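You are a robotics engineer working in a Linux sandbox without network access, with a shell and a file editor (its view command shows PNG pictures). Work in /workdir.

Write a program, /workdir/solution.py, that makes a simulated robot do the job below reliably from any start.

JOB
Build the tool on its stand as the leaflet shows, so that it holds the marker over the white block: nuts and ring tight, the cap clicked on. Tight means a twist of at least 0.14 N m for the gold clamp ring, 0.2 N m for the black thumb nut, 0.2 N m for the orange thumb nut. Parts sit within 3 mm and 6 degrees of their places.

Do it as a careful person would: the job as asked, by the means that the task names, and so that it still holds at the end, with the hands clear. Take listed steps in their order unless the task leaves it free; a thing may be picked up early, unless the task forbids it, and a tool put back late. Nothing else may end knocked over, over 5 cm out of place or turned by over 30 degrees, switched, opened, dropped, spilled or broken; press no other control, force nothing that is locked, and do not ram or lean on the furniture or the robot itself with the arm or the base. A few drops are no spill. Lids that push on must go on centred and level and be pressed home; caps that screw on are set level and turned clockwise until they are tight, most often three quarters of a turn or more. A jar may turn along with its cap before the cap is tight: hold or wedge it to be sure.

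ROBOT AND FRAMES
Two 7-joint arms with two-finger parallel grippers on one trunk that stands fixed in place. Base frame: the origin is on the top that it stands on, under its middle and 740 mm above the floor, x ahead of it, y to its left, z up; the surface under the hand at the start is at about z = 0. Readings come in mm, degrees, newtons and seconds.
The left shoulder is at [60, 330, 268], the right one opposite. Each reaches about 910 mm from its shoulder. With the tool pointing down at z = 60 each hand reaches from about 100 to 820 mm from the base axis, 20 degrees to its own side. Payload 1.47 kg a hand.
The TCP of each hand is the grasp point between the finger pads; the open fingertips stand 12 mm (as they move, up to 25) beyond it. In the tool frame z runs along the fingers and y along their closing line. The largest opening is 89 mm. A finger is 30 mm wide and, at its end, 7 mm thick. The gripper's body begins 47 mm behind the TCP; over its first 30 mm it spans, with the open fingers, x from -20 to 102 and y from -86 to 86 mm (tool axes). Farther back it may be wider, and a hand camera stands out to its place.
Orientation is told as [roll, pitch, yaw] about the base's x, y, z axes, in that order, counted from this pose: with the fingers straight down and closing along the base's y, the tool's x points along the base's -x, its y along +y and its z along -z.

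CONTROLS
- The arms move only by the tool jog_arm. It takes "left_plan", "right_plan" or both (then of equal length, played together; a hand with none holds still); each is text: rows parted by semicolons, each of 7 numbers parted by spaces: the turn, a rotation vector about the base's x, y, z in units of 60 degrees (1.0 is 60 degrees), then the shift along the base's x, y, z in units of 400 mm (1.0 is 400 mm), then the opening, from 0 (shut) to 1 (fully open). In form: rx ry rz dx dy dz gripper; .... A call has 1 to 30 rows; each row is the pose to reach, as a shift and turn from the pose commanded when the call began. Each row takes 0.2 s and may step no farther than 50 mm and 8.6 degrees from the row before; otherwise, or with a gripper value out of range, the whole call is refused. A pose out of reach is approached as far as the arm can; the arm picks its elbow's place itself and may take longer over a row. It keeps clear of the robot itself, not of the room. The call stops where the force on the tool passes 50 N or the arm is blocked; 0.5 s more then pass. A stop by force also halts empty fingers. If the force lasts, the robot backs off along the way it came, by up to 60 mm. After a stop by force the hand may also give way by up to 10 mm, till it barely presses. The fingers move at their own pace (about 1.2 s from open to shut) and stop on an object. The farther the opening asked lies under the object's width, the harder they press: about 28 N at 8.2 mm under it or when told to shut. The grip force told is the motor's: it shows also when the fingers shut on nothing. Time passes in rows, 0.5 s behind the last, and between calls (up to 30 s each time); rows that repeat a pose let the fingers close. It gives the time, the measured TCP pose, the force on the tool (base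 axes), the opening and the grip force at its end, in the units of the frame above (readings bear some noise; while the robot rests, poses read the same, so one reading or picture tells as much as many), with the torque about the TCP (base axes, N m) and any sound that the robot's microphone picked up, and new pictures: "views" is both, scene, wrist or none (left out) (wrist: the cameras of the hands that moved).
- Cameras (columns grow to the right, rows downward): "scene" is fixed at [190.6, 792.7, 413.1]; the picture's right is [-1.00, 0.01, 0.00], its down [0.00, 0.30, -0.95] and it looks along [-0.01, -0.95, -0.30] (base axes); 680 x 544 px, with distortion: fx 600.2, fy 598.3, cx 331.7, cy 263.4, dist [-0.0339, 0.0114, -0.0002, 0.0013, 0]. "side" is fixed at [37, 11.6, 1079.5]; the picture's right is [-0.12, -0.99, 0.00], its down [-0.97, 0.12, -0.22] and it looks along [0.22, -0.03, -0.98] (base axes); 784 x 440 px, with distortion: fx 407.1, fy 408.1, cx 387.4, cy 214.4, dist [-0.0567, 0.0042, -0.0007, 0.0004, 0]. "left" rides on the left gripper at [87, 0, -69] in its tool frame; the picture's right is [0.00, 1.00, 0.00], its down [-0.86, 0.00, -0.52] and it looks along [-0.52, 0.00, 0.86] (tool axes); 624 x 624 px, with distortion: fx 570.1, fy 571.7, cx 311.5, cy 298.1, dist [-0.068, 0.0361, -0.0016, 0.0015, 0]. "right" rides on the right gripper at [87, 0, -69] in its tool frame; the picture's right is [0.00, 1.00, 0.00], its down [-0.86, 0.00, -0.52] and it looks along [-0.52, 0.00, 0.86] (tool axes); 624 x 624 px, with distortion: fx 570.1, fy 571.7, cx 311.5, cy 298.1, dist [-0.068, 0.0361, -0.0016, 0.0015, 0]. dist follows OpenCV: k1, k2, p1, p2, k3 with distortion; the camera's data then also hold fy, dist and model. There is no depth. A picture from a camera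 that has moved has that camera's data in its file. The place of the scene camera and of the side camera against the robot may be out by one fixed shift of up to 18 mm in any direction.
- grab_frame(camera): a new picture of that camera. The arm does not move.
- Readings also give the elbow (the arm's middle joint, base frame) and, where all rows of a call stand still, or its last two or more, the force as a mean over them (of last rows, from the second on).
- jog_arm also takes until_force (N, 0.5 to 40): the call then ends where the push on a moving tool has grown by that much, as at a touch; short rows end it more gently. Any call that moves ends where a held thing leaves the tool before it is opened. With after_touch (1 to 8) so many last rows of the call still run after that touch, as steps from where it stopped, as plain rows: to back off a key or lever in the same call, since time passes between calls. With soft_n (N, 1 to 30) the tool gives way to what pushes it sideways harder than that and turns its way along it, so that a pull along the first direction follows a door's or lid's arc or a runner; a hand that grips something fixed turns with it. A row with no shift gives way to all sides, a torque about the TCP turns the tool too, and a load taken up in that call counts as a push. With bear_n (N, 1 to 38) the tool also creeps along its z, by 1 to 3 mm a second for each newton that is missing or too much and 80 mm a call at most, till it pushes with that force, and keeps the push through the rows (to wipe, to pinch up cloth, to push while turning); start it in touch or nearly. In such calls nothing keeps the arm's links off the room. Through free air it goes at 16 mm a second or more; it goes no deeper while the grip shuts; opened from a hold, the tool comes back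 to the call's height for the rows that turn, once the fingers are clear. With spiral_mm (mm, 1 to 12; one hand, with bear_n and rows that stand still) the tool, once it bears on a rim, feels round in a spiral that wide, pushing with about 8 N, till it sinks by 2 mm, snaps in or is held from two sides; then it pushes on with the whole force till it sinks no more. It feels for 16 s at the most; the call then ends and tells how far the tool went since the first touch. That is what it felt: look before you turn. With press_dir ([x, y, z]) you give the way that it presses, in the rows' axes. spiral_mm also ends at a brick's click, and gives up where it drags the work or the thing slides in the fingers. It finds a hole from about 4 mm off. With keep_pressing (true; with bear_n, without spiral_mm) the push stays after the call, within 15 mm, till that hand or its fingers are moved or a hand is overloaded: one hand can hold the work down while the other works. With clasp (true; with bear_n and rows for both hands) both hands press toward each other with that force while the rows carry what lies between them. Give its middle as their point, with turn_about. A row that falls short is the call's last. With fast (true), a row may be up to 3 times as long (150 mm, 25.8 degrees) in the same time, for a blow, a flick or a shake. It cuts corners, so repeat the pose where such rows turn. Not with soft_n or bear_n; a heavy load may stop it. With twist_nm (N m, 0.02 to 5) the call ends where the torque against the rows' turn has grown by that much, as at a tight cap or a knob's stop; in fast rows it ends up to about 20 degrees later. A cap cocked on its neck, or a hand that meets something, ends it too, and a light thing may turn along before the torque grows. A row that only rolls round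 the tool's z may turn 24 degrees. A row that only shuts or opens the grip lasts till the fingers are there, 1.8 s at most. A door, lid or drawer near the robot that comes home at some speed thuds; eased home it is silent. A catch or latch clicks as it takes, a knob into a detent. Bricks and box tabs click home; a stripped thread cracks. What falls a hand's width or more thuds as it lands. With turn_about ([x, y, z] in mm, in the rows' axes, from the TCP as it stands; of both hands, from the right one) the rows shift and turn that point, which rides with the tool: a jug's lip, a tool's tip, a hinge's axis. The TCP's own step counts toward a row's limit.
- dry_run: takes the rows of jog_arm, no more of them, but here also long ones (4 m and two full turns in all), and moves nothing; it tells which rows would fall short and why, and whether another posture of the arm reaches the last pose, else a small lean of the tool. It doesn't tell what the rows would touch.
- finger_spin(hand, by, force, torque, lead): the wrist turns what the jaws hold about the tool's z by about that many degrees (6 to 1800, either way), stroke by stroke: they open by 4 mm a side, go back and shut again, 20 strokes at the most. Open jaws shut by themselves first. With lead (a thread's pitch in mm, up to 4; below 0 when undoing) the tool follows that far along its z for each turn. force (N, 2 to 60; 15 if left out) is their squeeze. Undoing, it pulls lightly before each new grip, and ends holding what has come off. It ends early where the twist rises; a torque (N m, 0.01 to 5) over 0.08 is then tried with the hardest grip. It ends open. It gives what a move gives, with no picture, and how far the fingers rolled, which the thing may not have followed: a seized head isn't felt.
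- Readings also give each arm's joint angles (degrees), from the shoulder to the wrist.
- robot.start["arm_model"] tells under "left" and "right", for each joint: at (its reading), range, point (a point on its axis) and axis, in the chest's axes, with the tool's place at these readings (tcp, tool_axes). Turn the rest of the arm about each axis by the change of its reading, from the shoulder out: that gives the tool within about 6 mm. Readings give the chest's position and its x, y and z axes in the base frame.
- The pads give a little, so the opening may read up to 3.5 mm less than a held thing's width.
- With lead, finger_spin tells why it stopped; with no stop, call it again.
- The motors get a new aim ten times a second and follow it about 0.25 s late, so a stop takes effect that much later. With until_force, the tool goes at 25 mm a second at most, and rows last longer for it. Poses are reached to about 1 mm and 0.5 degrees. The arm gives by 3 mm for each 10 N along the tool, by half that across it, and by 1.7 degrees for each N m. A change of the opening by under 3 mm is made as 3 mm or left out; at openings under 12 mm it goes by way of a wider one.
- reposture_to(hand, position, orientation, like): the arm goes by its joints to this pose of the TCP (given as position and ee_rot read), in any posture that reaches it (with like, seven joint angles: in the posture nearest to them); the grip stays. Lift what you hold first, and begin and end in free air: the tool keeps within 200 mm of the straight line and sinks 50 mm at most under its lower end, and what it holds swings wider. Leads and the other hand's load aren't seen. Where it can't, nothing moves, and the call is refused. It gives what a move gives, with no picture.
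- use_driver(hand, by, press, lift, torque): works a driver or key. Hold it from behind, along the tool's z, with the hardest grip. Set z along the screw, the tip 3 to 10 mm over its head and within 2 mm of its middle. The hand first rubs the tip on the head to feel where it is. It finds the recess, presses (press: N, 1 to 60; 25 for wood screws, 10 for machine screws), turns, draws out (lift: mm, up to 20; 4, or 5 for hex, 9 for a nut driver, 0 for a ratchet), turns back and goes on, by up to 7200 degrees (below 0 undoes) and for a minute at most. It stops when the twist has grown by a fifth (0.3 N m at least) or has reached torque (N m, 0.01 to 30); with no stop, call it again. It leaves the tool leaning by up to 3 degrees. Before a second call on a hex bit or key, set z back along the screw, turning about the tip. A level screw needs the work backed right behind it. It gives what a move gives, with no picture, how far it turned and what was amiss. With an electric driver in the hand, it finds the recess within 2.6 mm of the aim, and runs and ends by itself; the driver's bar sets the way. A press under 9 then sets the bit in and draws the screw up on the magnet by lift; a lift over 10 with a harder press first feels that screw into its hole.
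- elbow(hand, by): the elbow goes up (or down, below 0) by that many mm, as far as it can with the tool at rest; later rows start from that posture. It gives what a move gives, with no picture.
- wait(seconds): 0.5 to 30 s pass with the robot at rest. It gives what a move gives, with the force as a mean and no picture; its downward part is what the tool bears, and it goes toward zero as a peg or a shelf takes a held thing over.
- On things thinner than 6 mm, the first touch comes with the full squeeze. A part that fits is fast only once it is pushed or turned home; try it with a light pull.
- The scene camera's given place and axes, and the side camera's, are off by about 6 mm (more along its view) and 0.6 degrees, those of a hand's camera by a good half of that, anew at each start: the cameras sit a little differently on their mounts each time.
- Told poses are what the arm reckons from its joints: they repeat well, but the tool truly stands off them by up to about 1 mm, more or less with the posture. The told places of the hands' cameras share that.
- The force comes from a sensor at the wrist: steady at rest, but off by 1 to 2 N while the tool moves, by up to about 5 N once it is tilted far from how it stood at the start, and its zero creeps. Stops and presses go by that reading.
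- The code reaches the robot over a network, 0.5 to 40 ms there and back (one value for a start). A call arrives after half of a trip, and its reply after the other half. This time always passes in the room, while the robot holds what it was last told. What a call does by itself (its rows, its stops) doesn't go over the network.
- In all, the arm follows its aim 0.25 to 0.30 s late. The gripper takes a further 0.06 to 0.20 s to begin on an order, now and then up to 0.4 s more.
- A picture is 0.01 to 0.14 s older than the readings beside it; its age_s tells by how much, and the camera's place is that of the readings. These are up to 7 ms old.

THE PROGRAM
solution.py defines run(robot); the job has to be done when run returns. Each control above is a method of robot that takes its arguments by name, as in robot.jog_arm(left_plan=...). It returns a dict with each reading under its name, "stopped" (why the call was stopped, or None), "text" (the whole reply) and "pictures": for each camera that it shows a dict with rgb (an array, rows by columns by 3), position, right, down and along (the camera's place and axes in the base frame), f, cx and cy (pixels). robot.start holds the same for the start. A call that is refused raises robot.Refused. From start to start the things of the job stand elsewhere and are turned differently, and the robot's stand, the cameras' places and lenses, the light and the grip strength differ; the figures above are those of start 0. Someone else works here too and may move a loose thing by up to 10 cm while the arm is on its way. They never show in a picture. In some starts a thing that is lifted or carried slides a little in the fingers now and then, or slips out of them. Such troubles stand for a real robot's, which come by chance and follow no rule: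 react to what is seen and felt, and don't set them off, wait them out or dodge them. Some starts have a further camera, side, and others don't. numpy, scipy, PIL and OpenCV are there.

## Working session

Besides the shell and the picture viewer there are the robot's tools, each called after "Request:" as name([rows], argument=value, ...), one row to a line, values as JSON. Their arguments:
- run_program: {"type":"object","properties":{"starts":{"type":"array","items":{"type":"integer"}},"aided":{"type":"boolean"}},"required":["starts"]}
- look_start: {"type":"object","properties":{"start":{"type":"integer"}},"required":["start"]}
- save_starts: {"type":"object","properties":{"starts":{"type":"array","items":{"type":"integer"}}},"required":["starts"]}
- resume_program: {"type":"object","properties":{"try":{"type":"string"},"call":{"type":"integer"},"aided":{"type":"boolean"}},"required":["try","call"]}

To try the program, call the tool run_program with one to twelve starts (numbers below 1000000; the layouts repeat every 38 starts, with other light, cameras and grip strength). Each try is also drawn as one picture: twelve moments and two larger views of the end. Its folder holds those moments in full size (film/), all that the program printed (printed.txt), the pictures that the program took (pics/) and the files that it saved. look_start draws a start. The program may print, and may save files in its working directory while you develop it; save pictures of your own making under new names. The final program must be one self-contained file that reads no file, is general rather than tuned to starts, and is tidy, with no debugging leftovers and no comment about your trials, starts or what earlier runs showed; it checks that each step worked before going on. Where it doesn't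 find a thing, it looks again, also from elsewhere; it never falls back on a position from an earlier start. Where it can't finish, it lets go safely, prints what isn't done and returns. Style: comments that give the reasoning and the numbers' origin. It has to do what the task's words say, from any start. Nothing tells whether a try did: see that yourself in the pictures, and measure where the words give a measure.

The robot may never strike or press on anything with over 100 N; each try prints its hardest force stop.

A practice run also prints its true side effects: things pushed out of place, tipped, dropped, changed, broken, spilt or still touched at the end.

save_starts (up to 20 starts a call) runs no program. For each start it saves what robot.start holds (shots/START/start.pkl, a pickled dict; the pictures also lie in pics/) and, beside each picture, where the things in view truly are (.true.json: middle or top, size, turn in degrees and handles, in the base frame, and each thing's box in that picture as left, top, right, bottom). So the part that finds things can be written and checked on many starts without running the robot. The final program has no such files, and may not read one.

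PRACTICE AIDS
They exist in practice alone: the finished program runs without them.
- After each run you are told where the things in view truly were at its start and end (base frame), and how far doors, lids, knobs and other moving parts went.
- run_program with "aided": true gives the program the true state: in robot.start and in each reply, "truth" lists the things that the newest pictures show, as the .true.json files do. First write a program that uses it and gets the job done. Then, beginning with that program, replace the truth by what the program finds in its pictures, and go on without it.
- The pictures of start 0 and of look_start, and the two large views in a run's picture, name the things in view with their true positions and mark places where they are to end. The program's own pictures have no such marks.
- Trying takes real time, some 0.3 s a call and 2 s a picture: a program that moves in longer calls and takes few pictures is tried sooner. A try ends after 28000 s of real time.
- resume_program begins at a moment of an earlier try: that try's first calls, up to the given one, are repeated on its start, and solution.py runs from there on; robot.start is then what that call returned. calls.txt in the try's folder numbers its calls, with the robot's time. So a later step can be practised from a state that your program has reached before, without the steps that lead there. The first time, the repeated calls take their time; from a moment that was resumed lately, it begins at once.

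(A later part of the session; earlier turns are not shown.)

```bash
cd /workdir; cat src/g_plan.py
```

```text
# ---------------------------------------------------------------- choosing grips

# The plain ways to hold a standing part: where along it, the fingertips' height over its
# base, the hand's yaws in its frame, its width between the pads, and a cost.
Grip = collections.namedtuple("Grip", "x tips yaws width cost", defaults=[0.0])
ACROSS, SQUARE, ANY = (0, 180), (0, 90, 180, 270), tuple(range(0, 360, 15))
GRIPS = {"mount": [Grip(0, 2.5, ANY, 55.6)],
         "block": [Grip(x, 12, ACROSS, 54, abs(x) / 50) for x in (0, -14, 14)],
         "post": [Grip(0, 48, SQUARE, 24.9)],
         "body": [Grip(18, 22, (0,), 17.7)],            # the strut, over the middle of its mass
         "black nut": [Grip(0, 7, (0,), 25.8)],
         "orange nut": [Grip(0, 6, (0,), 25.8)],
         "ring": [Grip(0, 2.5, (0,), 27.5)],
         # high, so that the palm stays over the rods and the stud; the second way hides the work from the camera
         "carriage": [Grip(-21, 18, (0,), 47.7), Grip(-21, 18, (180,), 47.7, 1.5)],
         "plate": [Grip(0, 3, ACROSS, 48), Grip(0, 3, (90, 270), 44)],
         "rod": [Grip(x, 70, (0,), 6) for x in (-7, 7)],            # off the pads' middle, to clear the column
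         "spring": [Grip(x, 18, (0,), 10.4) for x in (-6, 6)],
         "marker": [Grip(0, 72, (0,), 12.2)],
         "cap": [Grip(0, 24, ACROSS, 15.4)]}            # beside its clip
# A part that has fallen over is pinched at a slant, somewhere on this stretch of its axis.
WAISTS = {"post": (0, 75), "rod": (3, 92), "spring": (0, 34), "marker": (42, 97), "cap": (0, 47),
          "black nut": (5, 14.3), "orange nut": (5, 14.3), "ring": (0.5, 14.5)}

APPROACH = 115.0    # from this far back the camera has the part near the middle of its picture
RELEASE = 8.0       # the fingers let go by 4 mm a side
VIEW_GAP = 40.0     # with this much air under it, a held part doesn't hide its place from the camera
EASY = 5.5          # a plan that costs more has a joint near its end or a finger close to something
RELAY = 4.0         # the cost of putting a part down and taking it up anew

# A way to take a part. start is the part's pose, hold its pose in the tool frame, and pitch the tool's
# slant against its axis (above 0 the camera rises). With grazing, the fingertips go down to the floor.
Pick = collections.namedtuple("Pick", "cost start hold width pitch grazing hand opening", defaults=(False, None, None))


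def hold_of(grip, yaw, pitch=0.0):
    """The part's pose in the tool frame. A leaning pad keeps its low corner at the fingertips' height, near the part's middle."""
    tips = tool_pose((grip.x, 0, grip.tips + 15.5 * abs(np.sin(np.radians(pitch)))), yaw, pitch)
    return inverse(tips @ pose(x=6 * np.sign(pitch), z=-fingertip(grip.width)))


def floor_under(shape, T):
    return max(carry(T, shape.skin)[:, 2].min(), 0)


def plain_grips(kind, start, pitches):
    """Groups of picks; those of a group differ only in the side from which a round part is taken."""
    for grip, pitch in itertools.product(GRIPS[kind], pitches):
        for yaw in grip.yaws:
            yield [Pick(grip.cost + abs(pitch) / 10 + (kind == "cap" and spin != 0), start @ pose(yaw=spin),
                        hold_of(grip, yaw, pitch), grip.width, pitch) for spin in (ANY if kind in ROUND else (0,))]


def pinches(kind, start, pitches):
    """Groups of picks across a fallen part's axis, with the tool at most 62 degrees off the upright.

    The pads reach 12 mm past the axis, or 5, or down to 1 mm over the floor. The longer the
    stretch of the axis between them (the bite), the less the part can swivel.
    """
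    width, (low, high), floor = GRIPS[kind][0].width, WAISTS[kind], floor_under(SHAPES[kind], start)
    pads, tip, axis = hand_boxes(width)[:2], fingertip(width), np.outer(np.arange(low, high, 0.5), (0, 0, 1))
    ends = [start, start @ pose(z=low + high, pitch=180)] if kind in EITHER_END else [start]
    starts = [end @ pose(yaw=spin) for end in ends for spin in range(0, 360, 90 if kind == "post" else 30)]
    for pitch, share in itertools.product(pitches, (0.5,) if kind in DISCS else (0.2, 0.5, 0.8)):
        slant, group = tool_pose((0, 0, low + share * (high - low)), 0, pitch), []
        for at in starts:
            _, askew, upward = (at @ slant)[2, :3]
            for deepest in (12, 5) if upward < -0.47 and abs(askew) < 0.6 else ():
                options = []
                for x in (0, -5, 5, -10, 10):
                    T = at @ slant @ pose(x=x, z=-tip)
                    room = (lowest(pads, T) - floor - 1) / -upward
                    hold = inverse(backed(T, -min(room, deepest))) @ at
                    across, _, along = carry(hold, axis).T
                    bite = ((np.abs(across) < 14.5) & (along < tip - 1) & (along > tip - 40)).sum() / 2
                    cost = (4 * (1 + upward) + 2 * abs(askew) + (20 - min(bite, 20)) / 10 + abs(share - 0.5)
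                            + abs(x) / 50 + (deepest < 12))
                    options += [Pick(cost, at, hold, width, pitch, room < deepest)] * bool(bite >= 4.5)
                group += sorted(options, key=lambda pick: pick.cost)[:1]
        yield group


def crowding(gap):
    """The cost of passing this close to something; 3 mm is what the errors of sight and arm may take."""
    return np.inf if gap < 1.5 else 4 * (1 - min(gap, 20) / 20) ** 2 + 6 * (gap < 3)


def room_cost(around, shape, start, hold, opening):
    """The cost of the tight places when the tool comes in along its z to a part, and leaves with it."""
    T, boxes = start @ inverse(hold), hand_boxes(opening)
    if (lowest(boxes[:2], T) < around.floor + 0.5 or lowest(boxes[4:], T) < around.floor + 4
            or box_gap(swept(boxes, APPROACH), inverse(hold), shape.skin) < 2):
        return np.inf
    return crowding(min(around.gap(swept(boxes, APPROACH), T), around.gap(shape.bounds, backed(T, 0.7 * APPROACH) @ hold)))


def way_in(around, T):
    """The cost and the posture for coming in to a tool pose along its z."""
    return around.posture([backed(T, APPROACH), T])


def picks(hand, thing, start, seating):
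    """The best pick of each group that this hand can make, cheapest first.

    For seating the part at once, a screw must be held along its axis, and the camera must stay high enough
    to see the place. What stands in the rack has to be drawn out along its axis.
    """
    kind = thing.kind
    if tilt_of(start) < 25:
        groups = plain_grips(kind, start, (0,) if seating or start is thing.pose and thing.base else (0, -15, 15, -30, 30, -45, 45))
    elif kind in WAISTS and not (seating and kind in DISCS):
        groups = pinches(kind, start, range(-15, 91, 15) if seating else range(-165, 181, 15))
    else:
        return []
    around = Surroundings(hand, [thing], later=True, floor=floor_under(thing.shape, start))
    found, strains = [], {}
    for group in groups:
        best = Pick(np.inf, None, None, None, None)
        for pick, (spare, penalty) in itertools.product(sorted(group, key=lambda pick: pick.cost), ((16, 0), (9, 1))):
            T = pick.start @ inverse(pick.hold)
            way, cost = T[:3, :3].round(3).tobytes(), pick.cost + penalty + hand.distrust(T)
            if cost + strains.get(way, 0) < best.cost:
                cost += room_cost(around, thing.shape, pick.start, pick.hold, pick.width + spare)
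                if cost < best.cost and way not in strains:
                    strains[way] = way_in(around, T)[0]
                if cost + strains.get(way, 0) < best.cost:
                    best = pick._replace(cost=cost + strains[way], hand=hand, opening=pick.width + spare)
        found += [best] * bool(best.hand)
    return sorted(found, key=lambda pick: pick.cost)


def best_seat(around, step, hold, opening):
    """The cheapest of the step's yaws for a part held like this, as (cost, yaw, posture above the place)."""
    options, boxes = [(np.inf, None, None)], hand_boxes(opening)
    for yaw in step.yaws:
        seat = step.seat(yaw)
        T = shifted(seat, z=step.fall) @ inverse(hold)
        stops = [T] + [turned(T, swing, seat[:3, 3]) for swing in ((30, -30) if step.torque else ())]
        gap = min(lowest(boxes, T), *(around.gap(boxes, P) for P in stops + [shifted(T, z=step.entry / 2)]))
        # A place is known closely, so less room will do. The leaflet has the cap's clip at yaw 0.
        cost = crowding(gap + 2) / 2 + around.hand.distrust(T) + (step.kind == "cap") * abs(wrap(yaw)) / 90
        if gap > 1 and cost < min(option[0] for option in options):
            strain, joints = around.posture([shifted(T, z=step.entry + VIEW_GAP)] + stops)
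            options.append((cost + strain, yaw, joints))
    return min(options, key=lambda option: option[0])


def free_spot(pick, thing, will_do):
    """A pose on the table in which this pick can leave the part, and which will do for going on; or None.

    Upright is best; a disc rights itself from 15 degrees. Else the part is laid on its side.
    """
    hand, shape, kind = pick.hand, thing.shape, thing.kind
    around = Surroundings(hand, [thing], later=True)
    x0, y0 = hand.cell.stand.pose[:2, 3]
    spots = np.array([(x, y) for x in np.arange(180, x0 + 240, 20) for y in y0 + np.arange(-420, 421, 20)])
    room = cKDTree(around.points[around.points[:, 2] < 220, :2]).query(spots)[0] - shape.radius
    # Best is a spot with room round it, near the stand, and about 420 mm from this shoulder.
    cost = room.clip(max=90) / -25 + norm(spots - (x0, y0)) / 300 + np.abs(norm(spots - hand.arm.shoulder[:2]) - 420) / 150
    chosen = []
    for spot in spots[room > 10][np.argsort(cost[room > 10])]:
        if len(chosen) < 8 and all(norm(spot - other) > 70 for other in chosen):
            chosen.append(spot)
    for tilt in [0] * (kind not in ("rod", "marker")) + [-15, 15] * (kind in DISCS) + [-90, 90] * (kind in WAISTS):
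        rest = centred(shape, pose(pitch=tilt), np.zeros(3))
        rest = shifted(rest, z=-carry(rest, shape.skin)[:, 2].min())
        fall = max(1 - lowest(hand_boxes(pick.opening)[:2], rest @ inverse(pick.hold)), 0)
        if abs(pick.pitch + tilt) > 62 or fall > (6 if tilt or kind in DISCS else 1):
            continue
        for spot in chosen:
            options = []
            for T in (pose(*spot, 0, yaw) @ rest for yaw in range(0, 360, 30)):
                cost = room_cost(around, shape, shifted(T, z=fall), pick.hold, pick.opening)
                options.append((cost + way_in(around, T @ inverse(pick.hold))[0] if cost < EASY else cost, T))
            for cost, T in sorted(options, key=lambda option: option[0])[:3]:
                if cost < EASY and will_do(come_to_rest(shape, T)):
                    return T
    return None


def come_to_rest(shape, T):
    """The pose of a part that is let go on the table a little off the upright."""
    return pose(*(carry(T, shape.middle)[:2] - shape.middle[:2]), 0, yaw_of(T)) if 1 < tilt_of(T) < 25 and not shape.middle[:2].any() else T


def plan(cell, step, starts, relays=2):
    """The best way to begin a step with one of the (thing, pose) starts, as (cost, thing, pick, spot).

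    With a spot, the part is first moved there: away from its neighbours, to the other hand, or to turn it over.
    """
    best = np.inf, None, None, None
    for (thing, start), hand in itertools.product(starts, cell.hands):
        around = Surroundings(hand, [thing], later=True)
        for pick in picks(hand, thing, start, seating=True):
            cost = pick.cost + abs(pick.pitch) / 60
            if cost < best[0]:
                cost += best_seat(around, step, pick.hold, pick.width + RELEASE)[0]
                best = min(best, (cost, thing, pick, None), key=lambda option: option[0])
    if best[0] < EASY or not relays:
        return best
    options = sorted(((thing, pick) for (thing, start), hand in itertools.product(starts, cell.hands)
                      for pick in picks(hand, thing, start, seating=False)), key=lambda option: option[1].cost)
    for further in range(relays):
        for thing, pick in options[:24]:
            cost = pick.cost + RELAY * (further + 1)
            if cost < best[0]:
                spot = free_spot(pick, thing, lambda T: plan(cell, step, [(thing, T)], further)[0] < 2 * EASY * (further + 1))
                if spot is not None:
                    return cost, thing, pick, spot
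    return best
```

```bash
cd /workdir; cat src/h_job.py
```

```text
# ---------------------------------------------------------------- taking a part and putting it down

SHINY = ("rod", "spring")       # their glints mislead a close fit
CLOSE = (10, 6, 4, 3, 2, 2)     # reaches for a fit from close by
UP = (0.0, 0.0, 1.0)


def measure_hold(hand, view):
    """Follow the load's sliding in the fingers. The model's own errors drop out, as only the change counts.

    One picture hardly tells down from aside, and a part slides the way that it is pulled; so
    down is tried first, and any other way must fit clearly better.
    """
    thing = hand.load
    if hand.seen is not None:
        T, support = max((fit(view, thing.shape, shifted(view.tool @ hand.seen, z=-slide), (0.03, 0.03, 3, 0.03, 0.03, 0.03))
                          for slide in (0, 3, 6)), key=lambda f: f[1])
        free, free_support = fit(view, thing.shape, T, (1.5, 0.5, 0.1, 0.3, 1, 1), CLOSE, axes=view.tool)
        if max(support, free_support) > 0.35:
            seen = inverse(view.tool) @ (free if free_support > support + 0.05 else T)
            hand.hold, hand.seen = seen @ inverse(hand.seen) @ hand.hold, seen
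    thing.pose = view.tool @ hand.hold


def come_in(pick, thing):
    """Bring the open fingers round a part. It is measured from afar, and again with the fingertips just over it."""
    hand, cell = pick.hand, pick.hand.cell
    T = pick.start @ inverse(pick.hold)
    hand.travel(backed(T, APPROACH), way_in(Surroundings(hand, [thing], later=True), T)[1], opening=pick.opening)
    hand.enter(-T[:3, 2])
    just_over = fingertip(pick.opening) - carry(pick.hold, thing.shape.skin)[:, 2].min() + 6
    for least in (0.5, 0.3)[:1 if thing.base else 2]:
        relocate(cell, hand.look(), thing, least)
        if not alike(thing.pose, pick.start, 10, 10):
            raise Trouble(f"the {thing.kind} has moved")
        T = thing.pose @ inverse(pick.hold)
        hand.move(backed(T, just_over))
    if hand.feel([shifted(T, z=3 * pick.grazing)], 8):
        raise Trouble(f"the fingers met something on the way to the {thing.kind}")
    if pick.grazing:
        # The floor is felt, as a millimetre matters here. The fingertips come forward as they shut.
        touched = hand.feel([shifted(T, z=-4)], 3, step=0.7)
        hand.move(shifted(hand.aim, z=0.7 + max(fingertip(pick.width) - fingertip(pick.opening), 0)) if touched else T)
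        thing.pose = shifted(thing.pose, z=hand.pose[2, 3] - T[2, 3])


def take(pick, thing):
    hand = pick.hand
    hand.cell.make_way(hand)
    hand.pick, thing.pose = pick, pick.start
    come_in(pick, thing)
    hand.set_fingers(0)
    if not -4.5 < hand.width - pick.width < 3:
        thing.lost = True
        raise Trouble(f"the fingers closed to {hand.width:.0f} mm on the {thing.kind}")
    # The pads have centred the part and turned it square, and it still rests where it did.
    hand.pick = pick._replace(start=thing.pose)
    hand.load, hand.held, hand.hold, hand.seen = thing, hand.width, inverse(hand.pose) @ thing.pose, None
    hand.hold[1, 3] = pick.hold[1, 3]
    if thing.kind not in SHINY:
        view, others = hand.look(), hand.cell.solids(without=[thing])
        lean = 0.01 if abs(wrap(tilt_of(thing.pose), 90)) < 1 else 2
        T, support = fit(view, thing.shape, view.tool @ hand.hold, (1, 1, 0.01, lean, lean, 1), CLOSE, others)
        hand.hold = inverse(view.tool) @ T if support > 0.4 else hand.hold
        T, support = fit(view, thing.shape, view.tool @ hand.hold, (1.5, 0.5, 0.1, 0.3, 1, 1), others=others, axes=view.tool)
        hand.seen = inverse(view.tool) @ T if support > 0.4 else None
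    hand.leave()


def let_go(hand, opening, farther=0.0):
    hand.load = None
    hand.set_fingers(opening)
    hand.leave(farther)


def set_down(hand, spot):
    """Leave the load at a pose, on the table or where it was taken; a touch tells when it is down."""
    thing = hand.load
    T = shifted(spot @ inverse(hand.hold), z=max(1 - lowest(hand_boxes(hand.width)[:2], spot @ inverse(hand.hold)), 0))
    hand.travel(backed(T, APPROACH), way_in(Surroundings(hand, later=True), T)[1])
    hand.enter(-T[:3, 2])
    before = hand.hold
    measure_hold(hand, hand.look())
    T = T @ before @ inverse(hand.hold)
    over = shifted(T, z=6)
    hand.move(backed(over, 40))
    if not hand.feel([over], 6):
        hand.feel([shifted(T, z=-5)], 3, step=1)
    thing.pose = come_to_rest(thing.shape, shifted(spot, *(hand.pose @ hand.hold - spot)[:2, 3]))
    thing.lost = hand.pose[2, 3] > T[2, 3] + 8
    let_go(hand, hand.pick.opening)


def fetch(cell, step):
    """Get a part for the step into a hand that can seat it. Returns that hand."""
    for _ in range(4):
        _, thing, pick, spot = plan(cell, step, [(t, t.pose) for t in cell.all_of(step.kind) if not t.placed])
        if pick is None:
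            break
        pick.hand.failures.append(pick.start @ inverse(pick.hold))      # in case this comes to nothing
        take(pick, thing)
        if spot is None:
            return pick.hand
        thing.base = None
        set_down(pick.hand, spot)
        if thing.lost:
            find(cell, thing)
    raise Trouble(f"no way to take the {step.kind}")


# ---------------------------------------------------------------- working at the stand

def measure_work(cell, view, part):
    """Measure the stand with all that is on it, which takes out the arm's own error in this posture.

    Heights are better known than seen. The part that matters next has some play of its
    own, so it is then measured by itself.
    """
    stand, work = cell.stand, [t for t in cell.known() if t.placed]
    cell.move(stand, fit(view, stand.shape, stand.pose, (1.5, 1.5, 0.01, 0.01, 0.01, 0.3), (8, 5, 3, 2),
                         cell.solids(without=[stand] + work), riders=[(t.shape, t.pose) for t in work if t.kind != "spring"])[0])
    if part is not stand:
        cell.move(part, fit(view, part.shape, part.pose, (0.5, 0.5, 0.01, 0.05, 0.05, 0.01 if part.kind in ROUND else 0.5),
                            (8, 5, 3, 2), cell.solids(without=[part]))[0])


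def go_over(hands, step, holds, opening):
    """Bring the best of the hands over the step's place, and look. Returns the hand, its hold, the yaw and the view."""
    options = [(*best_seat(Surroundings(hand, [step.thing], later=True), step, hold, opening), hand, hold)
               for hand in hands for hold in holds]
    # A hand that is parked has a long way to come.
    _, yaw, joints, hand, hold = min(options, key=lambda o: o[0] + norm(o[3].pose[:2, 3] - step.seat(0)[:2, 3]) / 250)
    if yaw is None:
        raise Trouble(f"no room for a hand at the place of the {step.kind}")
    T = shifted(step.seat(yaw), z=step.fall) @ inverse(hold)
    step.tried = hand, T
    hand.cell.make_way(hand)
    hand.travel(shifted(T, z=step.entry + VIEW_GAP), joints, opening=None if hand.load else opening)
    hand.enter(UP)
    return hand, hold, yaw, hand.look()


def height_over(hand, seat):
    return (inverse(seat) @ hand.pose @ hand.hold)[2, 3]


# A hole's chamfer draws a part in from about 1.3 mm off; these shifts leave no gap out to 4 mm.
ASIDE = np.r_[[(0, 0, 0)], hoop(1.6, 0, 6), hoop(3.1, 0, 12)]


def lower(hand, step, seat, height):
    """Slide the load down its guide from a height until it rests.

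    Where it catches on a rim, it is lifted and tried again a little aside. At a narrows, the hand
    feels round for the way in. Where it sticks in between, the guide draws the hand into line.
    """
    def at(height):
        return shifted(seat, *ASIDE[catches]) @ pose(z=height) @ inverse(hand.hold)

    def near(marks, height):
        return any(abs(height - mark) <= 4.5 for mark in marks)

    rest, catches, jams = step.rest + step.fall, 0, 0
    # A rod or spring may have slid unseen in the fingers, and a nut has yet to find its thread.
    low_enough = rest + (7 if step.kind in SHINY else 4.5 if step.torque else 2.5)
    while catches < len(ASIDE) and jams < 5:
        hand.move(at(height + 3), within=np.inf)
        # A stop comes 0.3 s late, so the rows are short wherever a touch is likely.
        heights = np.arange(rest - (0 if step.fall else 4.4), height + 2, 1.25)[::-1]
        hand.feel([at(h) for h in heights if near((*step.rims, *step.narrows, rest), h)], 6, step=40)
        height = height_over(hand, seat)
        if height > low_enough:
            measure_hold(hand, hand.look())
            if near(step.rims, height):
                catches += 1
            elif near(step.narrows, height):
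                hand.bear(8, 2, spiral_mm=2.5)
                catches, jams = 0, jams + 1
            else:
                hand.bear(10, 4, soft_n=2)
                seat, catches, jams = shifted(seat, *(hand.pose @ hand.hold - seat)[:2, 3]), 0, jams + 1
            height = height_over(hand, seat)
        if height <= low_enough:
            return
    raise Trouble(f"the {step.kind} does not go in")


def swing(hand, T, thing):
    """Room to roll the hand about an upright tool pose: the turn to the start of a stroke, and the stroke (degrees)."""
    around, boxes = Surroundings(hand, [thing]), swept(hand_boxes(GRIPS[thing.kind][0].width + RELEASE), 10)
    least, ends = min(around.gap(boxes, T) - 0.5, 4), []
    for way in (-5, 5):
        turn = 0
        while (abs(turn) < 180 and abs(hand.joints[6] - turn - way) < 168
               and around.gap(boxes, turned(T, turn + way, T[:3, 3])) >= least):
            turn += way
        ends.append(turn)
    stroke = min(ends[1] - ends[0], 180)
    if stroke < 20:
        raise Trouble(f"no room to turn the {thing.kind}")
    return np.clip(stroke / 2, ends[0] + stroke, ends[1]), stroke


def rolled_from(hand, T):
    """How far the hand has rolled clockwise from the tool pose T."""
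    return (yaw_of(T) - yaw_of(hand.pose) + 90) % 360 - 90


def regrip(hand, T, width):
    """Open, roll back to the tool pose T, and grip again. A row that only rolls may turn by 24 degrees."""
    angle = rolled_from(hand, T)
    rows = [hand.aim] + [T @ pose(yaw=left) for left in np.linspace(angle, 0, int(abs(angle) / 23) + 2)]
    hand.jog([(P, width + RELEASE) for P in rows] + [(T, 0)])


def start_thread(hand, step, seat, height):
    """Set a nut on its thread and turn it under a light push, until it holds against a pull."""
    begin, stroke = swing(hand, seat @ inverse(hand.hold), hand.load)
    seat, zero = turned(seat, begin, seat[:3, 3]), hand.reading("force")[2]
    for again in range(5):
        lower(hand, step, seat, height)
        if again or height_over(hand, seat) > step.rest + 1.3:
            hand.bear(8, 2, spiral_mm=3)
        hand.roll(stroke, 12, bear_n=5)
        level, height = hand.pose, height_over(hand, seat)
        # A stud holds back at once; the ring's holder rides on the springs and takes the longer lift.
        for lift in (2.5, 6):
            hand.move(shifted(level, z=lift), 2, np.inf)
            if zero - hand.reading("force")[2] > 2:
                hand.move(level)
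                step.turned = stroke
                return
        hand.roll(-stroke, 12)
    raise Trouble(f"the {step.kind} does not take its thread")


def install(hand, step):
    """Put the load on its place and let go."""
    opening = hand.pick.width + RELEASE
    _, _, yaw, view = go_over([hand], step, [hand.hold], opening)
    measure_hold(hand, view)
    measure_work(hand.cell, view, step.base.thing)
    (start_thread if step.torque else lower)(hand, step, step.seat(yaw), step.entry + 7)
    step.note(hand.load, yaw)
    let_go(hand, opening, 20)


def reach(cell, step, holds, opening, part=None):
    """Bring an empty hand over a part that is on its place. Returns the hand and the tool pose for the hold."""
    hand, hold, yaw, view = go_over(cell.hands, step, holds, opening)
    measure_work(cell, view, part or step.base.thing)
    return hand, step.thing.pose @ pose(yaw=yaw) @ inverse(hold)


def enclose(hand, T):
    """Go down to T with open fingers."""
    hand.move(shifted(T, z=25))
    if hand.feel([T], 8):
        raise Trouble("the fingers met something at the stand")


def tighten(cell, step):
    """Run a nut down stroke by stroke; once it is snug, go on by 3 degrees at a time and read the twist at rest.

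    The threads advance 1 mm a turn. The twist is taken to 1.6 times what is asked, or to 1.25 times if the pads slip.
    """
    thing, grip = step.thing, GRIPS[step.kind][0]
    hand, T = reach(cell, step, [hold_of(grip, 0)], grip.width + RELEASE)
    begin, stroke = swing(hand, T, thing)
    T = turned(T, begin, T[:3, 3])
    enclose(hand, shifted(T, z=max(step.rest - step.turned / 360, 0)))
    zero, snug = hand.reading("torque")[2], False
    while step.turned < 360 * (step.rest + 4):
        regrip(hand, shifted(T, z=max(step.rest - step.turned / 360, 0)), grip.width)
        if abs(hand.width - grip.width) > 4:
            step.undo()
            raise Trouble(f"the {step.kind} is not on its thread")
        if snug:
            twists = [0]
            while twists[-1] < 1.6 * step.torque and 3 * len(twists) <= min(stroke, 60):
                hand.roll(3, 1.5)
                twists.append(hand.reading("torque")[2] - zero)
            if twists[-1] >= 1.6 * step.torque or min(twists[-4:]) >= 1.25 * step.torque:
                let_go(hand, grip.width + RELEASE, 20)
                return
            snug = twists[-1] > 0.06
        else:       # fast while it surely has 2 mm left to go
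            snug = hand.roll(stroke, 24 if step.turned + stroke < 360 * (step.rest - 2) else 8, twist_nm=0.1)
        step.turned += rolled_from(hand, T)
    step.turned = 360 * step.rest
    raise Trouble(f"the {step.kind} does not get tight")


def press_home(cell, step):
    """Press on a slender part's top with shut fingers; the height at which it stops tells that it is in.

    The cap is pressed harder and harder until it is heard to snap on.
    """
    top = step.thing.shape.edges[:, 2].max()
    hand, T = reach(cell, step, [inverse(tool_pose((0, 0, top + fingertip(0)), 0))], 0)
    if not hand.feel([shifted(T, z=12)], 5, step=5):
        hand.feel([shifted(T, z=-6)], 4, step=1)
    for force in step.presses if -5 < hand.pose[2, 3] - T[2, 3] < 15 else ():
        if not any("snap" in sound for sound in cell.sounds[step.begun:]):
            hand.bear(force, 8)
    height = hand.pose[2, 3] - T[2, 3]
    hand.leave()
    if abs(height) > 3:
        step.undo()
        raise Trouble(f"the top of the {step.kind} is {height:.0f} mm off")
    if step.kind == "cap" and not any("snap" in sound for sound in cell.sounds[step.begun:]):
        raise Trouble("the cap has not clicked")


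def sits(cell, step, view, height=0.0):
    """Whether a picture shows the part on its place, or so much higher."""
    measure_work(cell, view, step.base.thing)
    shape, T = step.thing.shape, shifted(step.thing.pose, z=height)
    if step.kind == "spring":
        return polish([Clues(view, [], "spring", T[:3, 3])], shape, T, STANDING, (1, 0.7))[0] > 0.15
    seen, support = fit(view, shape, T, (0.5, 0.5, 3, 2, 2, 2), CLOSE, cell.solids(without=[step.thing]))
    return support > 0.45 and norm(carry(seen, shape.middle) - carry(T, shape.middle)) < 3


def check(cell, step):
    """Look at the part from where the hand is; if that leaves a doubt, from three more sides."""
    hand = step.tried[0]
    if not (sits(cell, step, hand.look()) or any(sits(cell, step, view) for view in look_round([hand], step.thing.middle))):
        step.undo()
        raise Trouble(f"the {step.kind} does not show on its place")


def stayed(cell, step, thing):
    """Whether a part that was lost over its place has ended up on it."""
    if step.thing or thing.kind != step.kind or norm(thing.pose[:2, 3] - step.seat(0)[:2, 3]) > 10:
        return False
    step.note(thing, min(step.yaws, key=lambda yaw: norm(turn_between(step.seat(yaw), thing.pose))))
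    views = look_round(cell.hands, thing.middle)
    if max(sum(sits(cell, step, view, height) for view in views) for height in {0, step.rest}) <= len(views) / 2:
        step.undo()
    return thing.placed


def true_up(cell, step, handle, holds, width):
    """Tightening drags the step's part round within its play, which takes the marker aside by up to 3 mm.
    Grip it by the handle and shift it back, with some slack for the give of the arm."""
    slack, aside = 3.0 if handle is step else 0.7, cell.stand.pose[:3, 1]
    for _ in range(4):
        hand, T = reach(cell, handle, holds, width + RELEASE, step.thing)
        true = step.true_pose()
        marker = carry(inverse(true) @ cell.stand.pose, (MARKER_AT, 0, 0))
        error = (carry(true, marker) - carry(step.thing.pose, marker)) @ aside
        if abs(error) < 0.9:
            break
        enclose(hand, T)
        hand.set_fingers(0)
        # The body's column is 0.6 as far from the studs as the marker is.
        shift = error * (0.6 if handle is step else 1) + np.sign(error) * slack
        hand.jog([(P, 0) for P in hand.rows([shifted(hand.aim, *shift * aside)], 1)])
        let_go(hand, width + RELEASE)
    if hand.way_out:
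        hand.leave()
```

```bash
cd /workdir; cat src/i_run.py src/f_tfind.py
```

```text
# ---------------------------------------------------------------- the job

class Step:
    """One part's place: a point and some yaws in the frame of the part that an earlier step has put on.

    rims are the heights over the seat at which the part may catch on its way down, and narrows
    those with under 0.7 mm of play. It is let go at the height rest, from where it is screwed
    or pressed home; or it falls the last bit.
    """

    def __init__(self, kind, base, place, yaws, rims, narrows=(), rest=0.0, fall=0.0, torque=0.0, presses=()):
        self.kind, self.base, self.place, self.yaws = kind, base, place, yaws
        self.rims, self.narrows, self.entry = rims, narrows, max([*rims, *narrows])
        self.rest, self.fall, self.torque, self.presses = rest, fall, torque, presses
        self.thing = None       # the part, once it is on
        self.tried = None       # the hand and its pose at the last try
        self.turned = 0.0       # how far a nut has been run down
        self.begun = 0          # how many replies had come before this step
        self.truing = None      # what true_up is to do after it

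    def seat(self, yaw):
        return self.base.thing.pose @ pose(*self.place, yaw)

    def true_pose(self):
        """The place if no part had any play."""
        return self.base.true_pose() @ pose(*self.place) if self.base else self.thing.pose

    def note(self, thing, yaw):
        """The part is on its place."""
        thing.pose, thing.base = self.seat(0 if thing.kind in ROUND else yaw), self.base.thing
        thing.placed, thing.lost, self.thing = True, False, thing

    def undo(self):
        """The part is not on its place after all."""
        self.thing.placed, self.thing.lost, self.thing.base = False, True, None
        self.thing, self.turned = None, 0.0


BODY_AT = STUDS[0] - BAR_HOLES[0]
CARRIAGE_AT = ROD_HOLE[0] - CARRIAGE_HOLES
MARKER_AT = BODY_AT + CARRIAGE_AT + HOLDER


def leaflet(stand):
    """The steps in the leaflet's order. The heights follow from the parts' sizes and the depths of their holes."""
    base = Step("stand", None, None, None, [0])
    base.thing = stand
    body = Step("body", base, (BODY_AT, 0, PLATE_TOP + 75), (0,), [20])
    nuts = [Step("black nut", base, (x, 0, 100.8), ANY, [6.2], rest=6.2, torque=0.2) for x in STUDS]
    carriage = Step("carriage", body, (CARRIAGE_AT, 0, 23.8), (0,), [75])
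    marker = Step("marker", carriage, (HOLDER, 0, -29), ANY, [65], [28], presses=[6])
    ring = Step("ring", carriage, (HOLDER, 0, 30), ANY, [56], [32, 5.5], rest=2.5, torque=0.14)
    nuts[1].truing = body, body, [inverse(tool_pose((COLUMN_STUD, 0, 94), yaw)) for yaw in ACROSS], 24
    ring.truing = carriage, ring, [hold_of(GRIPS["ring"][0], 0)], GRIPS["ring"][0].width
    rod_places = [(ROD_HOLE[0], side * ROD_HOLE[1]) for side in (-1, 1)]
    return [Step("mount", base, (PEG, 0, PLATE_TOP), ACROSS, [6]),
            Step("block", base, (PEG, 0, PLATE_TOP + 24.3), (0,), [9.5]),
            *(Step("post", base, (x, 0, PLATE_TOP), SQUARE, [STUD_TOP - PLATE_TOP]) for x in STUDS),
            body,
            *nuts,
            *(Step("rod", body, (*place, 4), ANY, [20], presses=[8]) for place in rod_places),
            carriage,
            *(Step("spring", body, (*place, 53.5), ANY, [45], fall=10) for place in rod_places),
            Step("plate", body, (COLUMN_STUD + 11, 0, 88.8), (0,), [19.2, 10]),
            Step("orange nut", body, (COLUMN_STUD, 0, 100.7), ANY, [6.6], rest=6.6, torque=0.2),
            marker,
            ring,
            Step("cap", marker, (0, 0, 99.5), ANY, [], [22], rest=4, presses=[20, 27, 34])]


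def recover(cell):
    """After trouble: get out of any tight place, and put a load back where it was taken."""
    for hand in cell.hands:
        for _ in range(3):
            try:
                if hand.way_out and hand.load:
                    hand.leave()
                elif hand.way_out:
                    let_go(hand, max(hand.opening, hand.width + RELEASE * (hand.opening == 0)))
                if hand.load:
                    set_down(hand, hand.pick.start)
                break
            except Trouble as why:
                print(why)


def do_step(cell, step):
    """Put a part on and make it fast. A part may slip or be moved at any time, so the step gets ten tries."""
    step.begun = len(cell.sounds)
    for hand in cell.hands:
        hand.failures.clear()
    for _ in range(10):
        for thing in cell.things:
            if thing.lost and not stayed(cell, step, thing):
                find(cell, thing)
        step.tried = None
        try:
            if not step.thing:
                install(fetch(cell, step), step)
            if step.torque:
                tighten(cell, step)
            if step.presses:
                press_home(cell, step)
            elif step.tried:
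                check(cell, step)
            if step.truing:
                true_up(cell, *step.truing)
            return
        except Trouble as why:
            print(why)
            if step.tried and "slipped" not in str(why):
                step.tried[0].failures.append(step.tried[1])
            recover(cell)
    raise Trouble(f"the {step.kind} could not be put on")


def run(robot):
    cell, left = Cell(robot), None
    try:
        Survey(cell).run()
        left = leaflet(cell.stand)
        while left:
            do_step(cell, left[0])
            left.pop(0)
        print("The tool is built.")
    except Trouble as why:
        print(f"Giving up, as {why}. Not done:", ", ".join(step.kind for step in left) if left else "all")
    for hand in cell.hands:
        try:
            cell.make_way(hand)
        except Trouble as why:
            print(why)


# ---------------------------------------------------------------- things that have moved

FLAT = (1, 1, 0, 0, 0, 1)       # the freedoms of a thing that lies on a level top
STANDING = (1, 1, 0, 0, 0, 0)   # and of a round one that stands there
ROUND = DISCS + ("rod", "spring", "marker", "cap")


def clues_to(cell, views, thing, near):
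    known = [other for other in cell.known(without=[thing]) if other.kind != "walls"]
    return [Clues(view, known, thing.kind, near) for view in views]


def least_likeness(kind):
    """Chance matches reach 0.2, and 0.3 for the two plain lines of a rod; a spring's outline is ragged."""
    return {"rod": 0.36, "spring": 0.22}.get(kind, 0.35)


def leads(cell, clues, near):
    """The places at which the views show something unexplained, likeliest first, each with its number of views."""
    across = np.arange(-260, 261, 5)
    heights = (5, 16, 28, 45) if len(clues) > 1 else (8,)
    grid = np.stack(np.meshgrid(near[0] + across, near[1] + across, heights), -1).reshape(-1, 3)
    grid = grid[cell.on_bench(grid)]
    strangeness, shown = np.array([clue.strangeness(grid) for clue in clues]).swapaxes(0, 1)
    views = shown.sum(0)
    # What only one view shows is taken to lie on the table.
    merit = (np.sqrt(strangeness).sum(0) / (views + 0.3)) ** 2 * ((views > 1) | (grid[:, 2] < 10))
    found = []
    while merit.max(initial=0) > 0.08 and len(found) < 6:
        best = merit.argmax()
        found.append((merit[best], grid[best], views[best]))
        merit[norm(grid[:, :2] - grid[best, :2]) < 35] = 0
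    return found


def settle(cell, clues, thing, score, T):
    """Note a pose that was found. Most fallen parts are back in the rack, or lie flat or stand upright on
    the table, the stand or the rack; that fixes their pose better than pictures do."""
    kind, shape, rack = thing.kind, thing.shape, cell.all_of("rack")[0]
    middle = carry(T, shape.middle)
    if kind in EITHER_END and T[2, 2] < 0:
        T = centred(shape, T @ pose(pitch=180), middle)
    tilt, way = tilt_of(T), np.degrees(np.arctan2(T[1, 2], T[0, 2]))
    if kind in ROUND:
        T = centred(shape, pose(yaw=way, pitch=tilt), middle)
    slots = [rack.pose @ pose(x, 0, z) for other, x, z in IN_RACK if other == kind and tilt < 25]
    slots = [slot for slot in slots if norm(slot[:2, 3] - T[:2, 3]) < 8 and T[2, 3] < slot[2, 3] + 40]
    square = 90 * round(tilt / 90)
    if slots:
        rest = slots[0]
    else:
        rest = centred(shape, pose(yaw=way if square else yaw_of(T), pitch=square), middle)
        low = carry(rest, shape.skin)[:, 2].min()
        rest = shifted(rest, z=min((0, PLATE_TOP, 20), key=lambda level: abs(level - low)) - low)
    rest_score, rest = polish(clues, shape, rest, FLAT, (1.4, 1, 0.7))
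    T = rest if abs(tilt - square) < 15 and rest_score > 0.85 * score else T
    if kind == "block" and sum(striped_end(clue.view, T) for clue in clues) < 0:
        T = T @ pose(yaw=180)
    thing.pose, thing.base, thing.lost = T, rack if slots else None, False


def find(cell, thing):
    """Find a part that has fallen or was moved: look round where it was last, follow up whatever
    looks strange, and go over the whole bench from there outward."""
    last = np.r_[thing.middle[:2], 10]
    spots = np.array([(x, y, 10) for x in range(60, 700, 190) for y in range(-900, 901, 200)], float)
    spots = spots[cell.on_bench(spots)]
    queue = [(1.0, last, 3)] + [(0.12 - norm(spot - last) / 5000, spot, 1) for spot in spots if norm(spot - last) > 110]
    checked, visits = [], 0
    while queue and visits < 12:
        _, point, count = queue.pop(int(np.argmax([merit for merit, _, _ in queue])))
        if any(norm(point[:2] - other[:2]) < 35 for other in checked):
            continue
        visits += count > 1
        views = look_round(cell.hands, point, count)
        if not views:
            continue
        clues = clues_to(cell, views, thing, point)
        matches = []
        for merit, lead, shown in leads(cell, clues, point):
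            # Three views with the part well inside them give its pose; any other lead needs its own looks.
            if shown > 1 and norm(lead[:2] - point[:2]) < 75:
                matches.append(best_pose(clues, thing.kind, lead))
                if matches[-1][0] > 0.55:
                    break
            else:
                queue.append((merit, lead, 3))
        score, T = max(matches, key=lambda match: match[0], default=(0.0, None))
        if score > least_likeness(thing.kind):
            settle(cell, clues, thing, score, T)
            return
        checked += [point] * (count > 1)
    raise Trouble(f"the {thing.kind} can't be found")


def relocate(cell, view, thing, least):
    """Measure a loose thing again from close by. With less support than the least, it counts as lost."""
    others, before = cell.solids(without=[thing]), thing.pose
    upright = tilt_of(before) < 1
    if thing.base:      # the rack shows better than the thin, shiny things in it
        rack = thing.base
        T, support = fit(view, rack.shape, rack.pose, reaches=(16, 10, 6, 3, 2, 2), others=cell.solids(without=[rack]))
        if support > 0.6:
            cell.move(rack, T)
        if thing.kind in ("marker", "cap") and upright:
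            T, support = fit(view, thing.shape, thing.pose, (1, 1, 0.05, 1, 1, 0.01), (16, 10, 6, 3, 2, 2), others)
            thing.pose = T if support > 0.5 else thing.pose
    elif thing.kind in TOP_FACES and upright:
        T, support = fit(view, thing.shape, before, reaches=(12, 8, 5, 3, 2, 2), others=others)
        if support < 0.6 and before[2, 3] < 1:
            support, T = max([(support, T), *search(view, thing.kind, before[:2, 3], 30, others=others)], key=lambda f: f[0])
        # A round or square part may have been measured in another of its like turns.
        period = 1e-6 if thing.kind in ROUND else {"post": 90, "mount": 180}.get(thing.kind, 360)
        thing.lost = support < least
        thing.pose = before if thing.lost else T @ pose(yaw=period * round(wrap(yaw_of(before) - yaw_of(T)) / period))
    else:
        score, T = polish(clues_to(cell, [view], thing, thing.middle), thing.shape, before,
                          STANDING if upright and thing.kind in ROUND else FLAT)
        thing.lost = score < least * least_likeness(thing.kind)
        thing.pose = before if thing.lost else T
    if thing.lost:
        raise Trouble(f"the {thing.kind} is not where it was")
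```

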